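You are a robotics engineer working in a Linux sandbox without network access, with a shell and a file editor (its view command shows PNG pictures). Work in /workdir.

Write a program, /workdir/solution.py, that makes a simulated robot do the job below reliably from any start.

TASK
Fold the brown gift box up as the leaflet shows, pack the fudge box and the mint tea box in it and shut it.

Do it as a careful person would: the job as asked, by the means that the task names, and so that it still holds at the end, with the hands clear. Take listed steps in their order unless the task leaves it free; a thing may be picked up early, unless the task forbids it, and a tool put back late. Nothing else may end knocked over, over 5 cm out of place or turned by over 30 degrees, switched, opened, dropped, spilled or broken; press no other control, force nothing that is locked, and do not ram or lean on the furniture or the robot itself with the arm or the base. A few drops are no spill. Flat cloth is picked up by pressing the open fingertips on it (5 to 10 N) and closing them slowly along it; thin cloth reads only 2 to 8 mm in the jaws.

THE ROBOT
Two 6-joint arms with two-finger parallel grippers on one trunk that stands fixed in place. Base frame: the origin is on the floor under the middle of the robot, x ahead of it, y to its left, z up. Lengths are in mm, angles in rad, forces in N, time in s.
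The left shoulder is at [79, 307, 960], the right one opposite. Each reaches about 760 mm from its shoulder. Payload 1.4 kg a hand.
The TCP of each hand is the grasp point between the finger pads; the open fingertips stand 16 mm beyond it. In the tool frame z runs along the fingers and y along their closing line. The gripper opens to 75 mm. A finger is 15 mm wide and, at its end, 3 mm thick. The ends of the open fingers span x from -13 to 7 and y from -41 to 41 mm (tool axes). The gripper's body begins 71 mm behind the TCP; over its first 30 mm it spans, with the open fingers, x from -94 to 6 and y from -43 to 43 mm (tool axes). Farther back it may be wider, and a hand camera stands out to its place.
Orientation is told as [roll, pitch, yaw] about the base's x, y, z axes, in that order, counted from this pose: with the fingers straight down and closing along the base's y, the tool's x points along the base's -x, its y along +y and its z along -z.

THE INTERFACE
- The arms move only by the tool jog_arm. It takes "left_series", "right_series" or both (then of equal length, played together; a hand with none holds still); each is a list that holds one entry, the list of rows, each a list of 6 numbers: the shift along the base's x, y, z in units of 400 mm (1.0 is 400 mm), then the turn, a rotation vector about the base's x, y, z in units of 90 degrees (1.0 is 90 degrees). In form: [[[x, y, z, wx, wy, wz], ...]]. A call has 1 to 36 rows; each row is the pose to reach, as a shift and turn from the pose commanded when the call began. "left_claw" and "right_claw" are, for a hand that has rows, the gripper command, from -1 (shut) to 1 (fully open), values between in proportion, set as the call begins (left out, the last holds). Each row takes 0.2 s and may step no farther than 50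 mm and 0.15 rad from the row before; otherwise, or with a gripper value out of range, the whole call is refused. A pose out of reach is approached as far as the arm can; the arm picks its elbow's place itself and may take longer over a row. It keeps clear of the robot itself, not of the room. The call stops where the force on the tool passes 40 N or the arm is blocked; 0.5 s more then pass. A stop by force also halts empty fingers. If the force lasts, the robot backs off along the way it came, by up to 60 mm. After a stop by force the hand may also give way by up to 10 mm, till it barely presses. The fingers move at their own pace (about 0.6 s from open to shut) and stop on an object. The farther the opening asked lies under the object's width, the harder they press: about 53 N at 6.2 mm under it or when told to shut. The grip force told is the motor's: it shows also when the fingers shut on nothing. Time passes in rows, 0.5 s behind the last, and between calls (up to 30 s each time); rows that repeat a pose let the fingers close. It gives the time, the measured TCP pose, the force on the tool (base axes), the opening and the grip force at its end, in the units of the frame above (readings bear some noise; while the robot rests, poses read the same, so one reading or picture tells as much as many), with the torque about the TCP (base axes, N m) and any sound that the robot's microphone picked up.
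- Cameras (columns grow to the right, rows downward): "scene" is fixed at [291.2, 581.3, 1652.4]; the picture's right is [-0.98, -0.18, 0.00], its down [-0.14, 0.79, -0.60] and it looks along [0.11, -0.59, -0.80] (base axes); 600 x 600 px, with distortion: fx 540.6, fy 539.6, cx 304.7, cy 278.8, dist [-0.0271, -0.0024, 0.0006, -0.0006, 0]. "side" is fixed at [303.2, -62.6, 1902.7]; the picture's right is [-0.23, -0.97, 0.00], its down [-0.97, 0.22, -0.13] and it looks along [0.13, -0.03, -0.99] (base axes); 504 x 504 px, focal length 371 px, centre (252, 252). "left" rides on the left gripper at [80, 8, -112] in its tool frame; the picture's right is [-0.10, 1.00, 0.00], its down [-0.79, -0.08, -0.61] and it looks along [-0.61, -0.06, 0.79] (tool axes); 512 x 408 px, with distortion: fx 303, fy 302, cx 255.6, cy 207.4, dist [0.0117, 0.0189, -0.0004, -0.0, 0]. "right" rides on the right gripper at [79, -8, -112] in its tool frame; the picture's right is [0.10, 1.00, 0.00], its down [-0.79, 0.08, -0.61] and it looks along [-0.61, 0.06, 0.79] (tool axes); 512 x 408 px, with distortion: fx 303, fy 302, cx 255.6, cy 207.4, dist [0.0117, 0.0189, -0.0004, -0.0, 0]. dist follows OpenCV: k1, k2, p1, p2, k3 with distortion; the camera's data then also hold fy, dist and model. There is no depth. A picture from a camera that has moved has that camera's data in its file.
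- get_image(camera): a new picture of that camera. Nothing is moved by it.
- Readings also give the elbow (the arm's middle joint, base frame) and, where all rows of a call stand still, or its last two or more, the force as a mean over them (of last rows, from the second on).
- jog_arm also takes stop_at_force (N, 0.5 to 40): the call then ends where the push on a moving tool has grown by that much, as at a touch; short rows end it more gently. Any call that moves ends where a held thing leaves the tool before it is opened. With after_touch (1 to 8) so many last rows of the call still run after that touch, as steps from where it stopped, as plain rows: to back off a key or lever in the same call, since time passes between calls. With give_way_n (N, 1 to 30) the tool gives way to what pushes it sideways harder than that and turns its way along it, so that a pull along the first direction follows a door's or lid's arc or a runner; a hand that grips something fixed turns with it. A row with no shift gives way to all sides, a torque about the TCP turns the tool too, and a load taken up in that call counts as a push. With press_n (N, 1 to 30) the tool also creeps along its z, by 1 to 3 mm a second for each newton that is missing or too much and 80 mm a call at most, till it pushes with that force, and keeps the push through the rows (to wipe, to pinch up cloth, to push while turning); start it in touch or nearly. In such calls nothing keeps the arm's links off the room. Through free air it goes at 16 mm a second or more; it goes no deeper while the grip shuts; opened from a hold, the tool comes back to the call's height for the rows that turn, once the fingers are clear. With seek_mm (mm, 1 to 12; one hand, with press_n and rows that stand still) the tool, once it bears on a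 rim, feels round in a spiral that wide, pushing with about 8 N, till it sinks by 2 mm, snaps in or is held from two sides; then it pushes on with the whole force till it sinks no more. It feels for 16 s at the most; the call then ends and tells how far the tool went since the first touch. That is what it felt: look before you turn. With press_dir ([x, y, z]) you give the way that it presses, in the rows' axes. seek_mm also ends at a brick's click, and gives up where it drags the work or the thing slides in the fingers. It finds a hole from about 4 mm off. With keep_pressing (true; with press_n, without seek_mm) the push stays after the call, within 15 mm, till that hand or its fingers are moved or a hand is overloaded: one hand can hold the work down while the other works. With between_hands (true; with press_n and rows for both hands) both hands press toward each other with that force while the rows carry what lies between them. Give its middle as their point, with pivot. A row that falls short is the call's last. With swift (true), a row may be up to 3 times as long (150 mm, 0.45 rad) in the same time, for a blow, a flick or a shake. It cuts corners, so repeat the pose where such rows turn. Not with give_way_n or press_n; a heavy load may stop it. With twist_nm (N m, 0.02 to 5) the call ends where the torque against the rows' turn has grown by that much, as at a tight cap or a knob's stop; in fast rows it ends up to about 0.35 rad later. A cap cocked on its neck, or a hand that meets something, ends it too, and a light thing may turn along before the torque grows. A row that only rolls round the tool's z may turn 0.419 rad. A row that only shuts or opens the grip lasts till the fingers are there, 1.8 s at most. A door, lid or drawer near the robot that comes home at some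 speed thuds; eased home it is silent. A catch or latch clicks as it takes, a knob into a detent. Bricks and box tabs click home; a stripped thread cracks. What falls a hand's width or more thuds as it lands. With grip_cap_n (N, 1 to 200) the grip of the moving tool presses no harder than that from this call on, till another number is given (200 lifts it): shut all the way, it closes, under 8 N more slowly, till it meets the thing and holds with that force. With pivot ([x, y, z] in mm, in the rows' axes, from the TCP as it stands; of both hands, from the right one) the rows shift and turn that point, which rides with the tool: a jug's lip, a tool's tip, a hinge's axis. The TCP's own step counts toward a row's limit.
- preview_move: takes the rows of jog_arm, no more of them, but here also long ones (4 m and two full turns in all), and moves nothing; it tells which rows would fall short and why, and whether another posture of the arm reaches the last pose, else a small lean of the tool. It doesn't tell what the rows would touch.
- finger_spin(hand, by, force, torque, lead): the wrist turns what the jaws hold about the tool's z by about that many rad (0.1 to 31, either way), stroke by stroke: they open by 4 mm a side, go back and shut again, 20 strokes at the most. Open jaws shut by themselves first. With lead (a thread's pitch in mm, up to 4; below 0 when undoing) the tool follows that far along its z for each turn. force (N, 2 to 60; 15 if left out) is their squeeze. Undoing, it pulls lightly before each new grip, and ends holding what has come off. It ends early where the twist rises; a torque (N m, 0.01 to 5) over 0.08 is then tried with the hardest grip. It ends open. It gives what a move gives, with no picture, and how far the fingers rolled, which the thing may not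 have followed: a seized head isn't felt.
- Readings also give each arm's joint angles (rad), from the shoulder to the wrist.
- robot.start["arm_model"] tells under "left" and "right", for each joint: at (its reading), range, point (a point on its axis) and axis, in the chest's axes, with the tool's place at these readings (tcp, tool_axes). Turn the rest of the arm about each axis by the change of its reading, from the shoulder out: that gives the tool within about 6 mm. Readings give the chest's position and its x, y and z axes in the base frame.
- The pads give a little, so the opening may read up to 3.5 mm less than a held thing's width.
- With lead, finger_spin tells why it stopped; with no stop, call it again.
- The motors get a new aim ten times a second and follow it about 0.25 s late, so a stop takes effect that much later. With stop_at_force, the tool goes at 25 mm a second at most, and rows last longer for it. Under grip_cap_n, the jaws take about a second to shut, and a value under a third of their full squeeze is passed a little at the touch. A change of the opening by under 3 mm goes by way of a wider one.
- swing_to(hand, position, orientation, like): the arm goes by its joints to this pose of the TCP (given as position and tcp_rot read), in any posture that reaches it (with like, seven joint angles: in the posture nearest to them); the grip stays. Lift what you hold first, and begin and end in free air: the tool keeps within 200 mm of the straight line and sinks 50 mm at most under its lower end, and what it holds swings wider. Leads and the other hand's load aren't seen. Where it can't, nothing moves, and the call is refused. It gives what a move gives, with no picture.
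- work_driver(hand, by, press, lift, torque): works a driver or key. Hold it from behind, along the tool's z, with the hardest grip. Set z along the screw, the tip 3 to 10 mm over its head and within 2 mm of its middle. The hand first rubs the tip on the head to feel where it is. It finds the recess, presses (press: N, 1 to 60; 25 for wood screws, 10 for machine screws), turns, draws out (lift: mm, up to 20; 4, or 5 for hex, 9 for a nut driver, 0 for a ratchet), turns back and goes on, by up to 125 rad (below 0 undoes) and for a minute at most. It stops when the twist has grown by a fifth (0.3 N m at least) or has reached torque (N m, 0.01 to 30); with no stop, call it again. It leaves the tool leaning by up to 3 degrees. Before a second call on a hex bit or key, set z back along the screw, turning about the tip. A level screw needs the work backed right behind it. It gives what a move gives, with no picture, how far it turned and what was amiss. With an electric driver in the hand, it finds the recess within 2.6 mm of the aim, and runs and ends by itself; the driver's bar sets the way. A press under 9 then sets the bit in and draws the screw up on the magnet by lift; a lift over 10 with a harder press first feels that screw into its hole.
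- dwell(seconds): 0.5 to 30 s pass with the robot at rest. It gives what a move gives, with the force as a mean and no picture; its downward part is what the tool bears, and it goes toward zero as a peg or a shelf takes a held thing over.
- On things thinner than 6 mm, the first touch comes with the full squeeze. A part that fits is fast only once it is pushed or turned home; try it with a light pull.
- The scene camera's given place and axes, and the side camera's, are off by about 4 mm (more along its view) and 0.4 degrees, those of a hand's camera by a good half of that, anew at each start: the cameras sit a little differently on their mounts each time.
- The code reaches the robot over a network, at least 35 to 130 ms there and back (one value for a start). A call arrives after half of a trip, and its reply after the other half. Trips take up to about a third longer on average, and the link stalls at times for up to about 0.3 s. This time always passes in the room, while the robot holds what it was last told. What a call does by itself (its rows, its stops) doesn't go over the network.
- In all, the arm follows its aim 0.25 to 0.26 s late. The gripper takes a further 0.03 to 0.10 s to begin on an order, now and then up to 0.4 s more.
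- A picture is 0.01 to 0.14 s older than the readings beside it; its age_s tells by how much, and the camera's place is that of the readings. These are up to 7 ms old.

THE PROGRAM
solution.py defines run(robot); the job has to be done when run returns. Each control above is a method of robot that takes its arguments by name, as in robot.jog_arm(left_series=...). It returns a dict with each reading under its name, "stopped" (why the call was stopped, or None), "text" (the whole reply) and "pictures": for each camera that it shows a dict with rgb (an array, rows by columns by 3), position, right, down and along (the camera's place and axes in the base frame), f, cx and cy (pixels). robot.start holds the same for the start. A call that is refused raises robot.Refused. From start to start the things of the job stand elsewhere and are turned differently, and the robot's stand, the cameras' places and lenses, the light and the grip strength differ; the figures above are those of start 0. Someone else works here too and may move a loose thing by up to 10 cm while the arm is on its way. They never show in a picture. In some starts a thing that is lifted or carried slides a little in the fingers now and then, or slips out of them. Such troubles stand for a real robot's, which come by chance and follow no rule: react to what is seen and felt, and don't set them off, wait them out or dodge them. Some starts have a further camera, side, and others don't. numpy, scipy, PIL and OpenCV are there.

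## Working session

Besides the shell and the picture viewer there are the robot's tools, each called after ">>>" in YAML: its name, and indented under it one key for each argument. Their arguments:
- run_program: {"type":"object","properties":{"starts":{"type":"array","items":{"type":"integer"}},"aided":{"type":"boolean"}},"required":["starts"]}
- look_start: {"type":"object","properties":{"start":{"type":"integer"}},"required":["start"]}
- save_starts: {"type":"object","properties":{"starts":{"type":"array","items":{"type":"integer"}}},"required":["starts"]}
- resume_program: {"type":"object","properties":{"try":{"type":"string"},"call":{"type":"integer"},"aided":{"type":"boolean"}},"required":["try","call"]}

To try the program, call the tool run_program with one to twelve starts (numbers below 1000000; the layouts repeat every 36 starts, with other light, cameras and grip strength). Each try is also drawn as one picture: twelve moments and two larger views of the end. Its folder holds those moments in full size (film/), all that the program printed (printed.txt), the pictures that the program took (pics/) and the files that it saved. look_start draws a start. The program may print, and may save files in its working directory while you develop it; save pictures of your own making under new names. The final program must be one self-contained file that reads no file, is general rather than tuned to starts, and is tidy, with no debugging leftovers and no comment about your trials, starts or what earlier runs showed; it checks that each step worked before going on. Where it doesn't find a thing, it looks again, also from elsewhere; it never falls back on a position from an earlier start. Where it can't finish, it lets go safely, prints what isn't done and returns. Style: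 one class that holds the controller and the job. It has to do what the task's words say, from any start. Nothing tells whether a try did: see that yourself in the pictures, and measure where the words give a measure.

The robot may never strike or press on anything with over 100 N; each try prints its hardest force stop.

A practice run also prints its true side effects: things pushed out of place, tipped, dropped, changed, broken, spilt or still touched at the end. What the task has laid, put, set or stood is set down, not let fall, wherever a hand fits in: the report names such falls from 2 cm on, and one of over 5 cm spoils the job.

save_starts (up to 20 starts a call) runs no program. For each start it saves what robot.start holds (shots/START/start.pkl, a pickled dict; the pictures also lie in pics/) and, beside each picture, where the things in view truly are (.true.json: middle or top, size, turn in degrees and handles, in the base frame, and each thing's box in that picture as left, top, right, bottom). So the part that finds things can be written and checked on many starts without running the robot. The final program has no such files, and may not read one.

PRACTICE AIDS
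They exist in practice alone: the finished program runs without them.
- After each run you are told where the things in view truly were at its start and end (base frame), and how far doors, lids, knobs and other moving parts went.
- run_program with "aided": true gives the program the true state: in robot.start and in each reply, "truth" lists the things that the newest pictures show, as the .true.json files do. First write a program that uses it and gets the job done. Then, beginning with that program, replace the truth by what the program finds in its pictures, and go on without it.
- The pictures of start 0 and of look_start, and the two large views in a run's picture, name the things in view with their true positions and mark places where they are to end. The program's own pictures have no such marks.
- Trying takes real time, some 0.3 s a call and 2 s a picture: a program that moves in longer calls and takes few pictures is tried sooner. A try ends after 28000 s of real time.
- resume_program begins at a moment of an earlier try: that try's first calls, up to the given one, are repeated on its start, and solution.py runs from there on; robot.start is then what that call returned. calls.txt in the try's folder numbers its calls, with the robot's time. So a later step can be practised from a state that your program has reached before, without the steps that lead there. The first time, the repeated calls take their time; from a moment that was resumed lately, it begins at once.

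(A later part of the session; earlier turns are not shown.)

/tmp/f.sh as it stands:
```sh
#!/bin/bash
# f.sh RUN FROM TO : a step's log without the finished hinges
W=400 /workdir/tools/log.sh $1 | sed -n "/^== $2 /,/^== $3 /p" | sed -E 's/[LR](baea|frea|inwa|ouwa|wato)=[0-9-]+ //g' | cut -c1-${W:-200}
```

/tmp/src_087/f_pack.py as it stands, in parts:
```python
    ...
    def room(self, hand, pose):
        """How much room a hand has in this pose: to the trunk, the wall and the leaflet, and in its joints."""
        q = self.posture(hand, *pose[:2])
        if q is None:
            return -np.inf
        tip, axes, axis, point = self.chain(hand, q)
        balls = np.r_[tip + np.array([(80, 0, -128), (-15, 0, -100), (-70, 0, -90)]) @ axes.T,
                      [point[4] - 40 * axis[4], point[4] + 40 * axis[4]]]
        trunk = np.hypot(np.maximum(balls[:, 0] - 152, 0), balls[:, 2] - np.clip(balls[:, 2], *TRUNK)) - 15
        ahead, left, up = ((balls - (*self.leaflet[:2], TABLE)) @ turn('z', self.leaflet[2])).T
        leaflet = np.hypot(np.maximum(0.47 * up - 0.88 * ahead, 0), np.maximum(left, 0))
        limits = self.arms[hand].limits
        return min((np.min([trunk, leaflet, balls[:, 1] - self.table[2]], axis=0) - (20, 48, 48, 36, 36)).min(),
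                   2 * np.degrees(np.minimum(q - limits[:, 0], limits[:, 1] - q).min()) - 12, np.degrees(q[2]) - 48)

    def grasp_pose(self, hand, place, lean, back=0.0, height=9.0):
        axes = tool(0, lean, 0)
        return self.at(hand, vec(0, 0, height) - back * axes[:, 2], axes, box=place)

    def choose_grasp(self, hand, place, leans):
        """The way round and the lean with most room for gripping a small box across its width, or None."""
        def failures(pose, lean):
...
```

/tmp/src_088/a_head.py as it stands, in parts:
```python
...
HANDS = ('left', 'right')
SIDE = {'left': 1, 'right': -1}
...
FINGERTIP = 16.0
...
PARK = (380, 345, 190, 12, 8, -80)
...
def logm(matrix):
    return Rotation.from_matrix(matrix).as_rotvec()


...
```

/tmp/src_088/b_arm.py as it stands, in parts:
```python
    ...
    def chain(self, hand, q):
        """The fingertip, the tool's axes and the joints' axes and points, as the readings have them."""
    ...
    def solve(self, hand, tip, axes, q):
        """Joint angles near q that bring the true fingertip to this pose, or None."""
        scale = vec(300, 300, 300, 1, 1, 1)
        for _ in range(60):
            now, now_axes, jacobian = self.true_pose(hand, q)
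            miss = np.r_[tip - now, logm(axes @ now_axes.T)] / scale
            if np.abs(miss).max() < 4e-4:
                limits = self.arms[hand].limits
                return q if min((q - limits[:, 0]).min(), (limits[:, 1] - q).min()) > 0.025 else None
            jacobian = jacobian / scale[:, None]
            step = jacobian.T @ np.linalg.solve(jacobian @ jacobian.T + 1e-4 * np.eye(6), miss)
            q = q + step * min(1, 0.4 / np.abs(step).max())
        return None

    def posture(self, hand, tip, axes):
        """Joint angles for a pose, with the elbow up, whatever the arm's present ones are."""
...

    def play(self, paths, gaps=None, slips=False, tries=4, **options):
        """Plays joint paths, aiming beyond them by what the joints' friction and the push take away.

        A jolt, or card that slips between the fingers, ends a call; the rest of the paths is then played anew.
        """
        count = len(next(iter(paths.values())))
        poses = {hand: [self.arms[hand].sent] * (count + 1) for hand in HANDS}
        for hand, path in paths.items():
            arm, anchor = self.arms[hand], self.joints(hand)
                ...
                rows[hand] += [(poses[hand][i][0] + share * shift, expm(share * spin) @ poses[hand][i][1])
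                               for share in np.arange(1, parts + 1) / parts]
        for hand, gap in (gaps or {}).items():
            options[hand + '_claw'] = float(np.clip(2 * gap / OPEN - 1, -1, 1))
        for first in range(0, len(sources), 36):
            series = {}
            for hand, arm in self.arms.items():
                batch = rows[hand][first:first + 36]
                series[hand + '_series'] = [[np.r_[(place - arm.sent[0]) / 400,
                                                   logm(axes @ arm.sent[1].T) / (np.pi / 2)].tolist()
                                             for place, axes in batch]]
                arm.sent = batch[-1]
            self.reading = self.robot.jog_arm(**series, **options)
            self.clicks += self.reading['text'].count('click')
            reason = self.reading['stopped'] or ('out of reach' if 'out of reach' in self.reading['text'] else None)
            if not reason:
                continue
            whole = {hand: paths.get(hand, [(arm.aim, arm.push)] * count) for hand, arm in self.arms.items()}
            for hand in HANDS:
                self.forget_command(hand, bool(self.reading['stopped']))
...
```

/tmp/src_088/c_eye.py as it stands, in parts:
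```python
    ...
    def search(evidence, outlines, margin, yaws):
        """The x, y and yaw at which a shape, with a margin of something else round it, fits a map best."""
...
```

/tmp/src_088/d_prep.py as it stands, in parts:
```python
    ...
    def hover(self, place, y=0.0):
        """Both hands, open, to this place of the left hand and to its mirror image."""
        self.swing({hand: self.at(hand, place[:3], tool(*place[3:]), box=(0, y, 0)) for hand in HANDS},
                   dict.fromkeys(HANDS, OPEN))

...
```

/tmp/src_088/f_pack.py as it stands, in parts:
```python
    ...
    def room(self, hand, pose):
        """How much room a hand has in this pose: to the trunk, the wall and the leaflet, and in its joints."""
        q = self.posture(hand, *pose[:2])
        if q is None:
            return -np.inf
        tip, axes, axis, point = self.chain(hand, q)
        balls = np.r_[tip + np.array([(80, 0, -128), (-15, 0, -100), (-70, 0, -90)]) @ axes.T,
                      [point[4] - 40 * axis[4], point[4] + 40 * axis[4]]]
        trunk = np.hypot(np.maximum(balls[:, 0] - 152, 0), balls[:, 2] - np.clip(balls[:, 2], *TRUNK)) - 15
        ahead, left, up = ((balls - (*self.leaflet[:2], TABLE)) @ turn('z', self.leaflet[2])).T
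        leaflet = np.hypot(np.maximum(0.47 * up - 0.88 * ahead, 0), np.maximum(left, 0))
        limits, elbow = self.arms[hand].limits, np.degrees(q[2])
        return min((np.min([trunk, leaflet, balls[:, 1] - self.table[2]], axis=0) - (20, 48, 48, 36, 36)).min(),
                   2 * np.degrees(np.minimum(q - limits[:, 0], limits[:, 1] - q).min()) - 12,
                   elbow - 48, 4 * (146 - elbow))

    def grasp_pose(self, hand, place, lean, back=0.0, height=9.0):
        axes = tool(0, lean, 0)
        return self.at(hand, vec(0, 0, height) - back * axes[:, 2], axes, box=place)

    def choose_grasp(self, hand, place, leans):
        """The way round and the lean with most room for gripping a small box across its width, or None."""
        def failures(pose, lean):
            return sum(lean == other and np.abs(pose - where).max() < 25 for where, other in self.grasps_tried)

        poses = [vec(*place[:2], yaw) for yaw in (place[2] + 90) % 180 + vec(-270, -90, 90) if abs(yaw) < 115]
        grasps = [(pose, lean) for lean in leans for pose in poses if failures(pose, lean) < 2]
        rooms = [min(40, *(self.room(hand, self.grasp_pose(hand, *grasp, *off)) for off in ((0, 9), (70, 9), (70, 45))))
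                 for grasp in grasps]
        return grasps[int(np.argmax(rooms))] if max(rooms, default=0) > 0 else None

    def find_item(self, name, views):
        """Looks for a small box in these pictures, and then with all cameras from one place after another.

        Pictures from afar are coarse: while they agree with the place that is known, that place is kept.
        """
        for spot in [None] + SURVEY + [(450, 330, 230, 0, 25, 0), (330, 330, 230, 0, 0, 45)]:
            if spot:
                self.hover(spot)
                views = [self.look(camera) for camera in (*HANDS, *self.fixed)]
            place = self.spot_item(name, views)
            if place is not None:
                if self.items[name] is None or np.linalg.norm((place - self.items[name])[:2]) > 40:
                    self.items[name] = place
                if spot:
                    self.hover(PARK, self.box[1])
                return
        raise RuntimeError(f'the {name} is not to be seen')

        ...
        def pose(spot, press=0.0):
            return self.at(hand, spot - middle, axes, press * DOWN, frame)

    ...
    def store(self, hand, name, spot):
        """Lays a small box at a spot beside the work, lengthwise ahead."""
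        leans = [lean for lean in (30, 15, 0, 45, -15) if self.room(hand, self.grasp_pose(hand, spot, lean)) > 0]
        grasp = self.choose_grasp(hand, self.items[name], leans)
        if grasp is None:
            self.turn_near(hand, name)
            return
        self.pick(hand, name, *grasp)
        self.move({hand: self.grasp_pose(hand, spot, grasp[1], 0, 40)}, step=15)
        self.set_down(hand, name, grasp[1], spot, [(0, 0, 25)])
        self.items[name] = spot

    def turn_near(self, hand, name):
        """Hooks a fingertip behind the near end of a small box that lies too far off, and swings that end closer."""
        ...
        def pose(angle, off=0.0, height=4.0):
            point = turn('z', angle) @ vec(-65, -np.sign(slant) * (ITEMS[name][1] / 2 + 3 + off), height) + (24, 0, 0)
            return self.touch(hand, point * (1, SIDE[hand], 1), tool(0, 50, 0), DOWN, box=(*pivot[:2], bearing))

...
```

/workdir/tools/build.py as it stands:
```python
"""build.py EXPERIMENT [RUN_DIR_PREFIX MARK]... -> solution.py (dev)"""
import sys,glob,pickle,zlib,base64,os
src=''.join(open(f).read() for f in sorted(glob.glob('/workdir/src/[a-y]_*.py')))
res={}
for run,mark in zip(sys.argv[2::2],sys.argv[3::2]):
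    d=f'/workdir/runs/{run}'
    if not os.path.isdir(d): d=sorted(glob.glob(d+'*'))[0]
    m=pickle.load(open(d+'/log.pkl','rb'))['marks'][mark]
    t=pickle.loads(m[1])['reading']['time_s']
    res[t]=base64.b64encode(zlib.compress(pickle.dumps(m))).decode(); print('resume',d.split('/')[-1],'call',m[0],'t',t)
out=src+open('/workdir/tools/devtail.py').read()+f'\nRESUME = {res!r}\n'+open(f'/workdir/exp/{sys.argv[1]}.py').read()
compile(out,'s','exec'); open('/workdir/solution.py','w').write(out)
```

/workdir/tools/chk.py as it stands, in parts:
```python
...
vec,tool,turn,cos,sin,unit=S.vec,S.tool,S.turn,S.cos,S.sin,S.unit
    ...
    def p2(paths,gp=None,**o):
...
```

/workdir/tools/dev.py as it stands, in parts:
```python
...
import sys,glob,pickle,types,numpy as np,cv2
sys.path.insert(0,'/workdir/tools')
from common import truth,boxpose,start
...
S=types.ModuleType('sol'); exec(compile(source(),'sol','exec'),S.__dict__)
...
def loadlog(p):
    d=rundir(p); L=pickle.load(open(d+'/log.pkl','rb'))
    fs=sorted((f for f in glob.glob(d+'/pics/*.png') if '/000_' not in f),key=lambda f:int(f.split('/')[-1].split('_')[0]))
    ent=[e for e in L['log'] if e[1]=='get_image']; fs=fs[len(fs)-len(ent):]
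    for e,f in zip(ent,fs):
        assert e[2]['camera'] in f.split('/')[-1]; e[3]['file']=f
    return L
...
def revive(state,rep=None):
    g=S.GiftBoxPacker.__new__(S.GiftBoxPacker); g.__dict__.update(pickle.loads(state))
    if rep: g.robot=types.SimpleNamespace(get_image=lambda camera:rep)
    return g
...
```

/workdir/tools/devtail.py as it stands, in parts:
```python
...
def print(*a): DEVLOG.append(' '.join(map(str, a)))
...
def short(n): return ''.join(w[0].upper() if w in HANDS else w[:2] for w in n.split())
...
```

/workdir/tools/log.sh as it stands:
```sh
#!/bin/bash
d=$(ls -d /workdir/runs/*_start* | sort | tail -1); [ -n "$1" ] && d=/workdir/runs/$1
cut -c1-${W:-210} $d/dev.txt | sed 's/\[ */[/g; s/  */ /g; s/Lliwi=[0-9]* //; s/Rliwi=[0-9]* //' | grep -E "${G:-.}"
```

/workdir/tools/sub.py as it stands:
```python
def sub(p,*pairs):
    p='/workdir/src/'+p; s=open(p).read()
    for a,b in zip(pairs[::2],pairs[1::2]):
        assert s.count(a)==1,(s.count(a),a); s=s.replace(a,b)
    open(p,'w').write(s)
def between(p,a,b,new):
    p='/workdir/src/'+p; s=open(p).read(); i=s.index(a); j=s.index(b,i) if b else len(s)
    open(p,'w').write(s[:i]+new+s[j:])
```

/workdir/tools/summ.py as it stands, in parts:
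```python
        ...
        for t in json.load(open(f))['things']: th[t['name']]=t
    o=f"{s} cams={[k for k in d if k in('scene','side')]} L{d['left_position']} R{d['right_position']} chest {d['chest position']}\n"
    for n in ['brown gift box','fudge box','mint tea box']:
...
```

```bash
cd /workdir && W=220 /tmp/f.sh 088_start37 1 2 | head -40;  W=200 /tmp/f.sh 088_start37 13 14 | head -40; W=200 /tmp/f.sh 088_start64 9 10 | head -50; ls runs/087_start37; head -c 1500 runs/087_start37/dev.txt
```

```text
== 1 call 40 t=41 box[330, -16, 741]12/0
 lay the blank in reach f[536, 290, 750]-54/0 m[236, -504, 750]99/0
#45 EST 0.98 [323.8 -21.7 11.6] d[0.1 0.1 0. ] | box[330, -16, 741]12/0
#48 item [531.9 284.9 -54.1] 0.97 L[244 293 68] e[-5 2 -2] a1 F[-2 1 0] g75.0 R[-14 349 186] e[1 0 -4] a1 F[1 -1 2] g74.9 | box[330, -16, 741]12/0
#50 gripped L[265 259 10] e[-1 1 1] a0 F[-1 0 0] g51.9 | box[330, -16, 741]12/0
 #52 NOTE ['stopped in row 8 (left hand): the held thing left the tool; the commanded pose is now the measured one']
#52 FAIL store<make_room<lay_blank L[257 346 32] e[0 0 0] a0 F[-3 0 1] g22.5 R[-14 349 185] e[0 0 0] a0 F[-1 1 0] g74.9 | box[330, -16, 741]12/0
Trouble in the step "lay the blank in reach": the arms stopped: stopped in row 8 (left hand): the held thing left the tool; the commanded pose is now the measured one.
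#64 EST 0.97 [324. -21.8 11.7] d[0.2 -0.1 0. ] | box[330, -16, 741]12/0
#67 item [516. 301. -49.] 0.97 L[240 304 56] e[-5 0 -2] a1 F[0 0 0] g74.9 R[-15 349 187] e[-1 0 -3] a1 F[-1 0 0] g74.9 | box[330, -16, 741]12/0
#69 item [516.3 301.3 -48.8] 0.96 L[225 321 54] e[-4 0 -5] a1 F[3 1 -1] g74.9 R[-16 349 187] e[-1 -1 -3] a1 F[-1 0 0] g74.9 | box[330, -16, 741]12/0
#71 gripped L[252 278 9] e[-2 0 0] a0 F[-1 0 0] g51.9 | box[330, -16, 741]12/0
#74 in hand [0.1 0.6] 0.94 L[253 400 30] e[-10 -2 -10] a3 F[2 1 -3] g51.9 R[-16 349 187] e[-1 -1 -3] a1 F[-2 0 1] g74.9 | box[330, -16, 741]12/0
#76 down L[261 403 10] e[-1 1 1] a0 F[-2 0 4] g51.9 R[-16 349 186] e[-1 -1 -4] a1 F[-2 -1 0] g74.9 | box[330, -16, 741]12/0
#84 EST 0.98 [323.7 -22. 11.6] d[-0.3 -0.2 -0. ] | box[330, -16, 741]12/0
#87 drag L[105 191 5] e[-3 -1 0] a0 F[3 -4 5] g0.1 R[79 139 5] e[-13 8 0] a4 F[-6 5 12] g0.3 | box[359, 29, 742]22/0
#88 drag L[107 195 5] e[-4 2 -1] a1 F[-2 -1 9] g0.1 R[90 135 5] e[-15 12 0] a4 F[-7 4 10] g0.3 | box[363, 33, 741]24/0
#89 drag L[107 197 4] e[-5 7 -1] a2 F[-3 0 10] g0.1 R[93 133 5] e[-13 14 0] a4 F[-6 5 10] g0.3 | box[365, 34, 742]24/0
#97 EST 0.97 [359.3 28.5 23.9] d[1.3 -6.5 -1.1] | box[365, 34, 742]24/0
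== 2 call 97 t=110 box[365, 34, 742]24/0
== 13 call 425 t=633 bawa=91 frwa=90 box[433, 12, 741]-4/0
 pack the mint tea box f[442, 51, 753]-5/0 m[236, -504, 750]99/0
#430 EST 0.46 [426.7 3.7 -5.1] d[-2. 2.7 -1.4] | bawa=91 frwa=90 box[433, 12, 741]-4/0
#433 item [227.4 -515.6 -80.6] 0.98 L[-79 340 189] e[-2 3 -1] a1 F[-1 -1 0] g74.8 R[-160 501 76] e[0 0 -1] a0 F[1 0 1] g74.4 | bawa=91 frwa=90 box[433, 12, 741]-4/0
#435 item [227.5 -515.5 -80.5] 0.98 L[-79 340 189] e[-2 3 -1] a1 F[-2 0 -1] g74.8 R[-160 516 74] e[-3 -1 -3] a1 F[-2 -2 0] g74.4 | bawa=91 frwa=90 box[433, 12, 741]-4/0
#437 gripped L[-78 340 189] e[-2 3 -1] a1 F[-2 0 -2] g74.8 R[-154 534 7] e[-1 -1 -2] a0 F[-1 0 0] g40.8 | bawa=91 frwa=90 box[433, 12, 741]-4/0
#438 FAIL check_grip<pick<store L[-78 340 189] e[-2 3 -1] a1 F[-2 -1 -2] g74.8 R[-151 536 36] e[2 2 1] a1 F[-1 0 -1] g11.2 | bawa=91 frwa=90 box[433, 12, 741]-4/0
Trouble in the step "pack the mint tea box": the mint tea box is not in the hand.
#448 EST 0.43 [427.1 3.1 -5.1] d[0.4 -0.5 -0.1] | bawa=91 frwa=90 box[433, 12, 741]-4/0
#451 item [294.9 -441.1 -69.1] 0.96 L[-78 341 189] e[0 1 -1] a0 F[1 -1 0] g74.8 R[-93 456 78] e[-1 -2 -1] a1 F[1 0 1] g74.9 | bawa=91 frwa=90 box[433, 12, 741]-4/0
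#453 gripped L[-77 341 189] e[0 1 -1] a0 F[0 0 0] g74.8 R[-94 453 9] e[-2 -1 -1] a0 F[-1 1 0] g53.0 | bawa=91 frwa=90 box[433, 12, 741]-4/0
#456 in hand [0.1 -3.9] 0.95 L[-77 341 189] e[0 1 -1] a0 F[0 0 0] g74.8 R[-7 449 38] e[0 -2 -2] a1 F[-4 -1 1] g52.7 | bawa=91 frwa=90 box[433, 12, 741]-4/0
#458 down L[-77 341 189] e[0 1 -1] a0 F[0 0 -1] g74.8 R[-9 450 15] e[-1 -1 2] a0 F[0 -1 3] g52.7 | bawa=91 frwa=90 box[433, 12, 741]-4/0
#466 EST 0.46 [427.1 3.1 -5.2] d[0. 0. -0.1] | bawa=91 frwa=90 box[433, 12, 741]-4/0
#469 item [379.4 -445.7 0.4] 0.99 L[-79 339 189] e[-1 0 -1] a0 F[1 0 0] g74.8 R[-46 452 68] e[-4 -2 -1] a1 F[0 1 1] g74.8 | bawa=91 frwa=90 box[433, 12, 741]-4/0
#471 gripped L[-79 339 189] e[-1 0 -1] a0 F[1 0 0] g74.8 R[-7 452 9] e[0 1 0] a0 F[0 0 1] g53.3 | bawa=91 frwa=90 box[433, 12, 741]-4/0
#474 in hand [0.8 -3.4] 0.94 R[-18 187 94] e[2 -3 -1] a1 F[-1 1 -1] g52.8 | bawa=91 frwa=90 box[433, 12, 741]-4/0
#476 down R[11 41 17] e[-3 1 1] a1 F[0 1 4] g52.8 | bawa=91 frwa=90 box[433, 12, 741]-4/0
#480 inside [435.1 -38.9 -5.9] 0.94 R[-9 25 134] e[1 0 -1] a1 F[-3 3 -1] g74.6 | bawa=91 frwa=90 box[433, 9, 741]-3/0
== 14 call 480 t=724 bawa=91 frwa=90 box[433, 9, 741]-3/0
== 9 call 340 t=532 bawa=72 frwa=84 box[418, 7, 741]1/0
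 lock the right side f[451, 451, 750]36/0 m[250, -340, 750]-45/0
#345 EST 0.55 [415.1 2.7 0.7] d[-0.2 0.2 -0. ] | bawa=72 frwa=84 box[418, 7, 741]1/0
#348 ear gripped L[36 98 54] e[4 -2 2] a1 F[0 1 1] g2.3 | bawa=73 frwa=84 box[418, 8, 742]-2/0
#349 ear held L[20 96 43] e[4 -4 5] a2 F[-3 1 16] g2.3 R[-40 343 190] e[0 -1 0] a0 F[0 0 0] g74.9 | bawa=90 frwa=84 box[416, 7, 742]-1/0
#351 roll 60 R[14 99 78] e[-1 7 -1] a1 F[-3 4 2] g74.8 | bawa=92 frwa=84 li=-2 Rliwi=-4 box[416, 7, 741]-1/0
#352 roll 90 R[19 84 68] e[4 1 7] a1 F[-1 3 3] g65.7 | bawa=92 frwa=84 li=-2 Rliwi=-4 box[416, 7, 741]-1/0
#353 roll 120 R[24 78 58] e[9 -5 12] a3 F[-1 0 5] g49.9 | bawa=92 frwa=84 li=-2 Rliwi=-3 box[416, 7, 741]-1/0
#354 roll 150 R[28 85 46] e[13 -5 14] a3 F[0 1 4] g32.2 | bawa=92 frwa=84 li=-2 Rliwi=-3 box[416, 7, 741]-1/0
#355 roll 170 R[29 92 45] e[14 -5 19] a4 F[-3 2 6] g17.7 | bawa=92 frwa=84 li=-2 Rliwi=-3 box[416, 7, 741]-1/0
#355 FAIL roll_side<lock_side L[19 96 41] e[3 -4 3] a2 F[-1 1 20] g2.3 R[29 92 45] e[14 -5 19] a4 F[-3 2 6] g17.7 | bawa=92 frwa=84 li=-2 Rliwi=-3 box[416, 7, 741]-1/0
Trouble in the step "lock the right side": the side wall does not roll over.
#369 EST 0.42 [414. 3.6 -0.8] d[-1.1 1. -1.5] | bawa=83 frwa=84 box[416, 7, 741]-1/0
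#372 ear gripped L[35 97 55] e[3 -3 2] a1 F[0 0 0] g2.4 | bawa=75 frwa=84 box[418, 7, 742]-2/0
#373 ear held L[17 96 44] e[1 -4 6] a2 F[-1 0 19] g2.4 R[-30 347 189] e[-1 0 -1] a0 F[0 -1 0] g75.1 | bawa=92 frwa=84 li=-3 box[415, 6, 741]-1/0
#375 roll 60 R[19 86 69] e[4 6 -1] a1 F[0 3 -2] g66.1 | bawa=92 frwa=84 li=-3 Rliwi=-4 box[415, 6, 741]-1/0
#376 roll 90 R[15 82 62] e[0 -2 2] a1 F[0 1 3] g66.1 | bawa=92 frwa=84 li=-3 Rliwi=-3 box[415, 6, 741]-1/0
#377 roll 120 R[17 83 50] e[2 0 4] a1 F[0 2 4] g50.6 | bawa=92 frwa=84 li=-3 Rliwi=-3 box[415, 6, 741]-1/0
#378 roll 150 R[19 91 36] e[4 1 4] a1 F[0 -1 1] g31.8 | bawa=92 frwa=84 li=-3 Rliwi=-2 box[415, 6, 741]-1/0
#379 roll 170 R[20 94 33] e[5 -3 8] a2 F[-2 3 3] g18.9 | bawa=92 frwa=84 li=-3 Rliwi=-3 box[415, 6, 741]-1/0
#384 loose R[32 100 32] e[4 -3 7] a1 F[0 0 0] g10.7 | bawa=91 frwa=85 box[427, 8, 741]-1/0
 #385 NOTE ['stopped in row 7 (right hand): the held thing left the tool; the commanded pose is now the measured one']
#386 press 16 9.3 L[-39 343 189] e[0 1 -1] a0 F[0 0 -2] g35.0 R[27 96 17] e[-1 -4 -2] a1 F[-2 1 20] g9.3 | bawa=91 frwa=85 box[426, 6, 742]-1/0
 #387 NOTE ['heard: click, click']
#387 press 26 9.3 L[-38 342 191] e[0 1 1] a0 F[0 -1 -1] g35.0 R[23 93 11] e[-5 -7 -8] a2 F[2 -3 22] g9.6 | bawa=91 frwa=85 box[426, 6, 742]-1/0
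#390 free R[29 97 97] e[1 -3 -2] a1 F[0 0 0] g30.5 | bawa=91 frwa=85 box[424, 2, 741]0/0
== 10 call 390 t=618 bawa=91 frwa=85 box[424, 2, 741]0/0
calls.txt
dev.txt
film
film.png
log.pkl
pics
printed.txt
pv.pkl
solution.py
```

```bash
cd /workdir && cat > /tmp/p1.py <<'E'
import sys; sys.path.insert(0,'/workdir/tools')
from chk import *
L=loadlog('088_start50')
for n,name,kw,rep,st in L['log']:
    if 409<=n<=433:
        t={x['name']:x for x in rep.get('truth') or []}.get('mint tea box')
        print(n,name,rep.get('time_s'),rep.get('right_position'),rep.get('right_finger_gap'),t and (t['centre'],t['yaw']))
P=pickle.load(open('runs/087_start37/pv.pkl','rb'))
g=revive(loadlog('087_start37')['end'])
import re,collections
print(collections.Counter(re.sub(r'[-\d.]+','#',p[-1])[:150] for p in P).most_common(8))
E
python3 /tmp/p1.py
```

```text
409 jog_arm 625.7 [263.2, -381.5, 834.5] 74.9 ([247.0, -374.0, 750.0], 145.0)
410 get_image None None None ([247.0, -374.0, 750.0], 145.0)
411 jog_arm 628.2 [247.8, -371.6, 768.5] 74.9 ([247.0, -374.0, 750.0], 145.0)
412 jog_arm 629.8 [251.1, -373.7, 767.3] 52.8 ([248.0, -373.0, 750.0], 145.0)
413 jog_arm 631.0 [254.3, -375.5, 793.0] 52.7 ([251.0, -375.0, 776.0], 146.0)
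414 jog_arm 633.7 [394.9, -399.8, 796.3] 52.7 ([392.0, -401.0, 779.0], -180.0)
415 get_image None None None ([391.0, -401.0, 779.0], -180.0)
416 jog_arm 635.0 [389.7, -399.6, 773.0] 52.7 ([386.0, -401.0, 756.0], -179.0)
417 jog_arm 636.6 [391.9, -400.8, 766.5] 52.7 ([387.0, -401.0, 750.0], -179.0)
418 jog_arm 637.8 [397.5, -402.0, 759.4] 64.1 ([387.0, -401.0, 750.0], -179.0)
419 jog_arm 640.3 [366.7, -400.3, 862.5] 64.1 ([387.0, -401.0, 750.0], -179.0)
420 jog_arm 643.9 [379.9, -349.6, 943.6] 64.1 ([387.0, -401.0, 750.0], -179.0)
421 jog_arm 644.9 [382.3, -344.9, 943.2] 74.8 ([387.0, -401.0, 750.0], -179.0)
422 get_image None None None ([387.0, -401.0, 750.0], -179.0)
423 get_image None None None ([387.0, -401.0, 750.0], -179.0)
424 get_image None None None ([387.0, -401.0, 750.0], -179.0)
425 get_image None None None ([387.0, -401.0, 750.0], -179.0)
426 jog_arm 650.1 [343.3, -400.0, 856.8] 74.8 ([387.0, -401.0, 750.0], -179.0)
427 jog_arm 651.3 [339.8, -398.5, 815.8] 74.8 ([340.0, -393.0, 750.0], -179.0)
428 get_image None None None ([335.0, -392.0, 750.0], -179.0)
429 jog_arm 652.7 [310.5, -395.6, 821.4] 74.8 ([331.0, -392.0, 750.0], -179.0)
430 get_image None None None ([331.0, -392.0, 750.0], -179.0)
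431 jog_arm 654.0 [292.1, -389.0, 820.4] 74.8 ([331.0, -392.0, 750.0], -179.0)
432 get_image None None None ([331.0, -392.0, 750.0], -179.0)
433 jog_arm 655.0 [290.4, -385.4, 811.0] 74.8 ([331.0, -392.0, 750.0], -179.0)
[('every row is in reach', 385), ("left hand would fall short: row # (row #: the arm would meet the robot's body; short by # mm and # rad; no clear posture reaches the last pose from he", 50), ("right hand would fall short: row # (row #: the arm would meet the robot's body; short by # mm and # rad; no clear posture reaches the last pose from h", 49), ('left hand would fall short: row # (row #: joint # at its end (# is at the shoulder); short by # mm and # rad; another posture of the arm reaches the l', 6), ("left hand would fall short: row #, # (row #: the arm would meet the robot's body; short by # mm and # rad; no clear posture reaches the last pose from", 5), ("right hand would fall short: row #, # (row #: the arm would meet the robot's body; short by # mm and # rad; no clear posture reaches the last pose fro", 3), ('right hand would fall short: row # (row #: joint # at its end (# is at the shoulder); short by # mm and # rad; another posture of the arm reaches the ', 2)]
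```

```bash
cd /workdir && cat > /tmp/p2.py <<'E'
import sys; sys.path.insert(0,'/workdir/tools')
from chk import *
P=pickle.load(open('runs/087_start37/pv.pkl','rb'))
g=revive(loadlog('087_start37')['end'])
import re
rows=[];y=[];short=[]
for hand,place,lean,back,h,r,q,text in P:
    if 'joint' in text and 'at its end' in text: continue
    tip,axes,axis,point=g.chain(hand,q); s=S.SIDE[hand]
    pts={'j4':point[3],'j5':point[4],'j6':point[5],'body':tip+axes@vec(-44,0,-110),'cam':tip+axes@vec(80,0,-128),'wr':tip+axes@vec(-44,0,-182),'fore':(point[2]+point[3])/2}
    f={}
    for n,p in pts.items():
        f[n+'.x']=p[0]; f[n+'.z']=p[2]; f[n+'.y']=p[1]*s
        f[n+'.sh0']=np.linalg.norm(p-point[0]); f[n+'.sh1']=np.linalg.norm(p-point[1]); f[n+'.r']=np.linalg.norm((p-point[0])[:2])
        a,b=point[1],point[2]; t=np.clip((p-a)@(b-a)/((b-a)@(b-a)),0,1); f[n+'.up']=np.linalg.norm(p-a-t*(b-a))
        f[n+'.tr']=np.hypot(max(p[0]-152,0),p[2]-np.clip(p[2],810,855))
    for i in range(6): f[f'q{i}']=np.degrees(q[i])
    f['room']=r; f['lean']=lean; f['back']=back
    rows.append(f); y.append('body' in text); m=re.search(r'short by ([\d.]+) mm',text); short.append(float(m[1]) if m else 0)
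y=np.array(y); K=list(rows[0]); X=np.array([[r[k] for k in K] for r in rows])
pickle.dump((K,X,y,short),open('/tmp/p2.pkl','wb'))
res=[]
for j,k in enumerate(K):
    for sg in (1,-1):
        v=sg*X[:,j]; e=[((v<t)!=y).sum() for t in v]; res.append((min(e),k,sg,sg*v[np.argmin(e)].round(1)))
print(len(y),y.sum()); print(*sorted(res)[:10],sep='\n')
print(point.round(), g.arms['right'].point.round())
import matplotlib; matplotlib.use('Agg')
E
python3 /tmp/p2.py 2>&1 | tail -30
```

```text
492 107
(np.int64(49), 'wr.sh0', 1, np.float64(172.3))
(np.int64(50), 'j5.sh0', 1, np.float64(211.6))
(np.int64(53), 'j5.sh1', 1, np.float64(185.4))
(np.int64(53), 'j5.up', 1, np.float64(185.4))
(np.int64(54), 'j6.sh0', 1, np.float64(167.0))
(np.int64(54), 'wr.sh1', 1, np.float64(146.0))
(np.int64(54), 'wr.up', 1, np.float64(146.0))
(np.int64(56), 'j6.r', 1, np.float64(164.1))
(np.int64(56), 'wr.r', 1, np.float64(157.8))
(np.int64(58), 'body.r', 1, np.float64(170.7))
[[  60. -300.  919.]
 [  72. -316.  960.]
 [  14. -235. 1204.]
 [ 147. -422. 1098.]
 [ 177. -465. 1033.]
 [ 172. -428.  995.]] [[  60. -300.  919.]
 [  80. -295.  960.]
 [ 120. -286. 1221.]
 [ 365. -230. 1241.]
 [ 404. -221. 1167.]
 [ 365. -230. 1132.]]
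Traceback (most recent call last):
  File "/tmp/p2.py", line 28, in <module>
    import matplotlib; matplotlib.use('Agg')
    ^^^^^^^^^^^^^^^^^
ModuleNotFoundError: No module named 'matplotlib'
```

```bash
cd /workdir && python3 - <<'E'
import sys; sys.path.insert(0,'/workdir/tools')
from sub import *
sub('f_pack.py',"""        limits, elbow = self.arms[hand].limits, np.degrees(q[2])
""","""        limits = self.arms[hand].limits
""","""                   2 * np.degrees(np.minimum(q - limits[:, 0], limits[:, 1] - q).min()) - 12,
                   elbow - 48, 4 * (146 - elbow))
""","""                   2 * np.degrees(np.minimum(q - limits[:, 0], limits[:, 1] - q).min()) - 12, np.degrees(q[2]) - 48)

    def meets_body(self, hand, poses):
        \"\"\"Asks the robot whether an arm would meet its body in these poses, with the elbow folded a little farther.\"\"\"
        readings = [self.chain(hand, self.posture(hand, *pose[:2]) + np.radians([0, 0, 2, 0, 0, 0])) for pose in poses]
        rows = [self.row(hand, tip - FINGERTIP * axes[:, 2], axes) for tip, axes, _, _ in readings]
        return "robot's body" in self.robot.preview_move(**{hand + '_series': [rows]})['text']
""")
between('f_pack.py',"    def choose_grasp(","    def find_item(",'''    def choose_grasp(self, hand, place, leans, least=0):
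        """The way round and the lean with most room for gripping a small box across its width, or None."""
        def failures(pose, lean):
            return sum(lean == other and np.abs(pose - where).max() < 25 for where, other in self.grasps_tried)

        def way(grasp):
            return [self.grasp_pose(hand, *grasp, *off) for off in ((70, 45), (70, 9), (0, 9))]

        poses = [vec(*place[:2], yaw) for yaw in (place[2] + 90) % 180 + vec(-270, -90, 90) if abs(yaw) < 115]
        grasps = [(pose, lean) for lean in leans for pose in poses if failures(pose, lean) < 2]
        rooms = [min(40, *(self.room(hand, pose) for pose in way(grasp))) for grasp in grasps]
        ranked = sorted(zip(rooms, grasps), key=lambda option: -option[0])
        return next((grasp for room, grasp in ranked if room > least and not self.meets_body(hand, way(grasp))), None)

''')
sub('f_pack.py',"""        grasp = self.choose_grasp(hand, self.items[name], leans)
        if grasp is None:
            self.turn_near(hand, name)
            return
""","""        far = np.linalg.norm(self.items[name][:2] - self.arms[hand].point[1, :2]) > 450
        grasp = self.choose_grasp(hand, self.items[name], leans, 0 if far else -20)
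        if grasp is None:
            if not far:
                raise RuntimeError(f'the {name} lies where the hand cannot grip it')
            self.turn_near(hand, name)
            return
""")
sub('b_arm.py',"""                series[hand + '_series'] = [[np.r_[(place - arm.sent[0]) / 400,
                                                   logm(axes @ arm.sent[1].T) / (np.pi / 2)].tolist()
                                             for place, axes in batch]]
""","""                series[hand + '_series'] = [[self.row(hand, *pose) for pose in batch]]
""","""    def play(self, paths""","""    def row(self, hand, place, axes):
        \"\"\"A pose of the TCP as the robot takes it: a shift and a turn from the pose commanded last.\"\"\"
        sent = self.arms[hand].sent
        return np.r_[(place - sent[0]) / 400, logm(axes @ sent[1].T) / (np.pi / 2)].tolist()

    def play(self, paths""")
E
cat tools/dev.py | head -80
```

```text
"""offline helpers: load the class from src, fake robots"""
import sys,glob,pickle,types,numpy as np,cv2
sys.path.insert(0,'/workdir/tools')
from common import truth,boxpose,start
np.set_printoptions(suppress=True,precision=1,linewidth=200)
def source(): return ''.join(open(f).read() for f in sorted(glob.glob('/workdir/src/[a-y]_*.py')))
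S=types.ModuleType('sol'); exec(compile(source(),'sol','exec'),S.__dict__)
class Still:
    Refused=KeyError
    def __init__(s,st): s.start=st
    def get_image(s,camera): return {'pictures':{camera:s.start['pictures'][camera]}}
def sheet(ims,cols,w=None,path='/workdir/v/a.png'):
    w=w or ims[0].shape[1]; h=int(w*ims[0].shape[0]/ims[0].shape[1])
    ims=[cv2.resize(i if i.ndim==3 else cv2.cvtColor(i,cv2.COLOR_GRAY2BGR),(w,h),interpolation=cv2.INTER_AREA) for i in ims]
    while len(ims)%cols: ims.append(ims[0]*0)
    cv2.imwrite(path,np.vstack([np.hstack(ims[i:i+cols]) for i in range(0,len(ims),cols)]))
def cardim(v,rgb):
    im=rgb[...,::-1].astype(float)*.6; im[...,2]+=np.clip(v.card,0,1)*90; im[...,0]+=np.clip(-v.card,0,1)*90; im[~v.clear]+=(0,60,0)
    return im.clip(0,255).astype(np.uint8)
class Dry:
    Refused=KeyError
    """a robot that goes exactly where the program aims"""
    def __init__(s,st): s.start=st; s.job=None; s.rows=0
    def jog_arm(s,**kw):
        g=s.job; r=dict(g.reading); r['stopped']=None; r['text']=''; s.rows+=len(kw['left_series'][0])+2.5
        for h in S.HANDS:
            q=np.zeros(7); q[S.JOINTS]=g.arms[h].aim+g.arms[h].lag; r[h+'_joint angles']=q
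            if h+'_claw' in kw: r[h+'_finger_gap']=(kw[h+'_claw']+1)*37.5
        return r
    def dwell(s,seconds): s.rows+=seconds*5; return s.job.reading
def dry(s=0):
    r=Dry(start(s)); g=S.GiftBoxPacker(r); r.job=g; return g
def rundir(p): return sorted(glob.glob(f'/workdir/runs/{p}*'))[0]
def loadlog(p):
    d=rundir(p); L=pickle.load(open(d+'/log.pkl','rb'))
    fs=sorted((f for f in glob.glob(d+'/pics/*.png') if '/000_' not in f),key=lambda f:int(f.split('/')[-1].split('_')[0]))
    ent=[e for e in L['log'] if e[1]=='get_image']; fs=fs[len(fs)-len(ent):]
    for e,f in zip(ent,fs):
        assert e[2]['camera'] in f.split('/')[-1]; e[3]['file']=f
    return L
def withrgb(e):
    rep=dict(e[3]); n=e[2]['camera']; rep['pictures']={n:dict(rep['pictures'][n],rgb=cv2.imread(rep['file'])[...,::-1].copy())}; return rep
class Replay:
    def __init__(s,p):
        s.L=loadlog(p); s.i=0; s.start=start(int(rundir(p).split('start')[-1].split('_')[0])); s.rgb={}
    def __getattr__(s,name):
        def call(**kw):
            e=s.L['log'][s.i]; s.i+=1; assert e[1]==name,(e[1],name)
            if name!='get_image': return e[3]
            rep=withrgb(e); s.rgb[kw['camera']]=rep['pictures'][kw['camera']]['rgb']; return rep
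        return call
def revive(state,rep=None):
    g=S.GiftBoxPacker.__new__(S.GiftBoxPacker); g.__dict__.update(pickle.loads(state))
    if rep: g.robot=types.SimpleNamespace(get_image=lambda camera:rep)
    return g
def viewof(e):
    rep=withrgb(e); g=revive(e[4],rep); v=g.look(e[2]['camera']); v.rgb=rep['pictures'][v.name]['rgb']; v.n=e[0]; return g,v
def overlay(g,v,polys,im=None,col=(255,255,0)):
    im=v.rgb[...,::-1].copy() if im is None else im
    for P in polys:
        q,d=g.project(v,P)
        if d.min()>10: cv2.polylines(im,[np.round(q*8).astype(np.int32)],True,col,1,cv2.LINE_AA,3)
    return im
```

```bash
cd /workdir && cat > exp/pv.py <<'E'
def experiment(g):
    rng=np.random.default_rng(2); out=[]; g.leaflet=vec(900,0,0); g.table=(150,900,-700,700)
    g.hover(PARK); mb=g.meets_body
    known=[('right',(250,-340,-45)),('right',(236,-504,-81)),('right',(272,-233,82)),('right',(267,-459,-67)),('right',(273,-235,61)),('left',(209,333,-4)),('right',(247,-374,-35)),('right',(326,-395,0)),('right',(261,-462,-34)),('right',(304,-405,85)),('left',(380,325,0)),('left',(380,425,0)),('left',(284,217,22)),('left',(286,289,69))]
    cases=known+[(h,(rng.uniform(190,520),SIDE[h]*rng.uniform(200,540),rng.uniform(-90,90))) for h in HANDS for _ in range(60)]
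    for hand,p in cases:
        log=[]
        def spy(h,poses): r=mb(h,poses); log.append(int(r)); return r
        g.meets_body=spy
        a=g.choose_grasp(hand,vec(*p),(30,)); n=len(log); b=a or g.choose_grasp(hand,vec(*p),(30,15,0,45,-15),-20)
        room=b and min(g.room(hand,g.grasp_pose(hand,*b,*o)) for o in ((0,9),(70,9),(70,45)))
        print(hand[0],vec(*p).round(),'direct' if a else 'store',b and (round(b[0][2]),b[1],round(room)),log[:n],log[n:])
E
python3 tools/build.py pv
```

```text
(no output)
```

>>> run_program:
  starts: [64]
  aided: true

```text
start 64: the program crashed; ended at 33 s after 146 calls; force stops 0; side effects: none; picture: runs/089_start64/film.png
truly, at the start (base frame, mm): brown gift box middle [356.0, 68.0, 741.0], turned -175.0 degrees; fudge box middle [451.0, 451.0, 750.0], turned 36.0 degrees; brown gift box inside top [356.0, 64.0, 743.0], turned -175.0 degrees; mint tea box middle [250.0, -340.0, 750.0], turned -45.0 degrees; brown gift box front wall middle [347.0, 164.0, 741.0], turned to 0.0 degrees (shut 90.0, open 0.0); brown gift box right front ear middle [219.0, 151.0, 741.0], turned to -0.0 degrees (shut 90.0, open 0.0); brown gift box right lid wing middle [258.0, -134.0, 741.0], turned to 0.0 degrees (shut 90.0, open 0.0); brown gift box right back ear middle [237.0, -39.0, 741.0], turned to 0.0 degrees (shut 90.0, open 0.0); brown gift box left front ear middle [475.0, 175.0, 741.0], turned to -0.0 degrees (shut 90.0, open 0.0); brown gift box lid middle [374.0, -122.0, 741.0], turned to 0.0 degrees (shut 90.0, open 0.0); brown gift box back wall middle [365.0, -28.0, 741.0], turned to -0.0 degrees (shut 90.0, open 0.0); brown gift box right outer wall middle [221.0, 55.0, 741.0], turned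 to -0.0 degrees (shut 90.0, open 0.0); brown gift box tuck flap middle [383.0, -213.0, 741.0], turned to -0.0 degrees (shut 90.0, open 0.0); brown gift box left outer wall middle [491.0, 81.0, 741.0], turned to 0.0 degrees (shut 90.0, open 0.0); brown gift box right wall top middle [185.0, 52.0, 741.0], turned to 0.0 degrees (shut 90.0, open 0.0); brown gift box right inner wall middle [150.0, 49.0, 741.0], turned to 0.0 degrees (shut 90.0, open 0.0)
truly, at the end (base frame, mm): brown gift box middle [356.0, 68.0, 741.0], turned -175.0 degrees; fudge box middle [451.0, 451.0, 750.0], turned 36.0 degrees; brown gift box inside top [356.0, 64.0, 743.0], turned -175.0 degrees; mint tea box middle [250.0, -340.0, 750.0], turned -45.0 degrees; brown gift box tuck flap middle [383.0, -213.0, 741.0], turned to -0.0 degrees (shut 90.0, open 0.0); brown gift box front wall middle [347.0, 164.0, 741.0], turned to 0.0 degrees (shut 90.0, open 0.0); brown gift box left front ear middle [475.0, 175.0, 741.0], turned to -0.0 degrees (shut 90.0, open 0.0); brown gift box lid middle [374.0, -122.0, 741.0], turned to 0.0 degrees (shut 90.0, open 0.0); box leaflet middle [633.0, -211.0, 873.0], turned -98.0 degrees; brown gift box right lid wing middle [258.0, -134.0, 741.0], turned to 0.0 degrees (shut 90.0, open 0.0); brown gift box left lid wing middle [490.0, -112.0, 741.0], turned to 0.0 degrees (shut 90.0, open 0.0); brown gift box right front ear middle [219.0, 151.0, 741.0], turned to -0.0 degrees (shut 90.0, open 0.0); brown gift box left outer wall middle [491.0, 81.0, 741.0], turned to 0.0 degrees (shut 90.0, open 0.0); brown gift box left wall top middle [527.0, 84.0, 741.0], turned to 0.0 degrees (shut 90.0, open 0.0); brown gift box back wall middle [365.0, -28.0, 741.0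], turned to -0.0 degrees (shut 90.0, open 0.0); brown gift box left inner wall middle [562.0, 88.0, 741.0], turned to 0.0 degrees (shut 90.0, open 0.0)
truly, parts that move: brown gift box front wall turns from 90 (shut) to 0 (open) degrees: 0 at the start, 0 to 0 on the way, 0 at the end; brown gift box right front ear turns from 90 (shut) to 0 (open) degrees: -0 at the start, -0 to -0 on the way, -0 at the end; brown gift box right lid wing turns from 90 (shut) to 0 (open) degrees: 0 at the start, 0 to 0 on the way, 0 at the end; brown gift box right back ear turns from 90 (shut) to 0 (open) degrees: 0 at the start, 0 to 0 on the way, 0 at the end; brown gift box left front ear turns from 90 (shut) to 0 (open) degrees: -0 at the start, -0 to -0 on the way, -0 at the end; brown gift box lid turns from 90 (shut) to 0 (open) degrees: 0 at the start, 0 to 0 on the way, 0 at the end; brown gift box back wall turns from 90 (shut) to 0 (open) degrees: -0 at the start, -0 to -0 on the way, -0 at the end; brown gift box right outer wall turns from 90 (shut) to 0 (open) degrees: -0 at the start, -0 to -0 on the way, -0 at the end

Traceback (most recent call last):
  File "solution.py", line 1865, in run
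    pickle.dump(dict(log=g.robot.log, marks=g.marks, end=g.state()), open('log.pkl', 'wb'))
                                                         ~~~~~~~^^
  File "solution.py", line 1812, in state
    def state(s): return pickle.dumps({k: v for k, v in s.__dict__.items() if k not in ('robot', 'reading', 'views', 'troubles')} | {'reading': {k: v for k, v in s.reading.items() if k not in ('pictures', 'truth', 'arm_model')}})
                         ~~~~~~~~~~~~^^^^^^^^^^^^^^^^^^^^^^^^^^^^^^^^^^^^^^^^^^^^^^^^^^^^^^^^^^^^^^^^^^^^^^^^^^^^^^^^^^^^^^^^^^^^^^^^^^^^^^^^^^^^^^^^^^^^^^^^^^^^^^^^^^^^^^^^^^^^^^^^^^^^^^^^^^^^^^^^^^^^^^^^^^^^^^^^^^^^^^^^^^^^^^^^
AttributeError: Can't get local object 'experiment.<locals>.spy'
```

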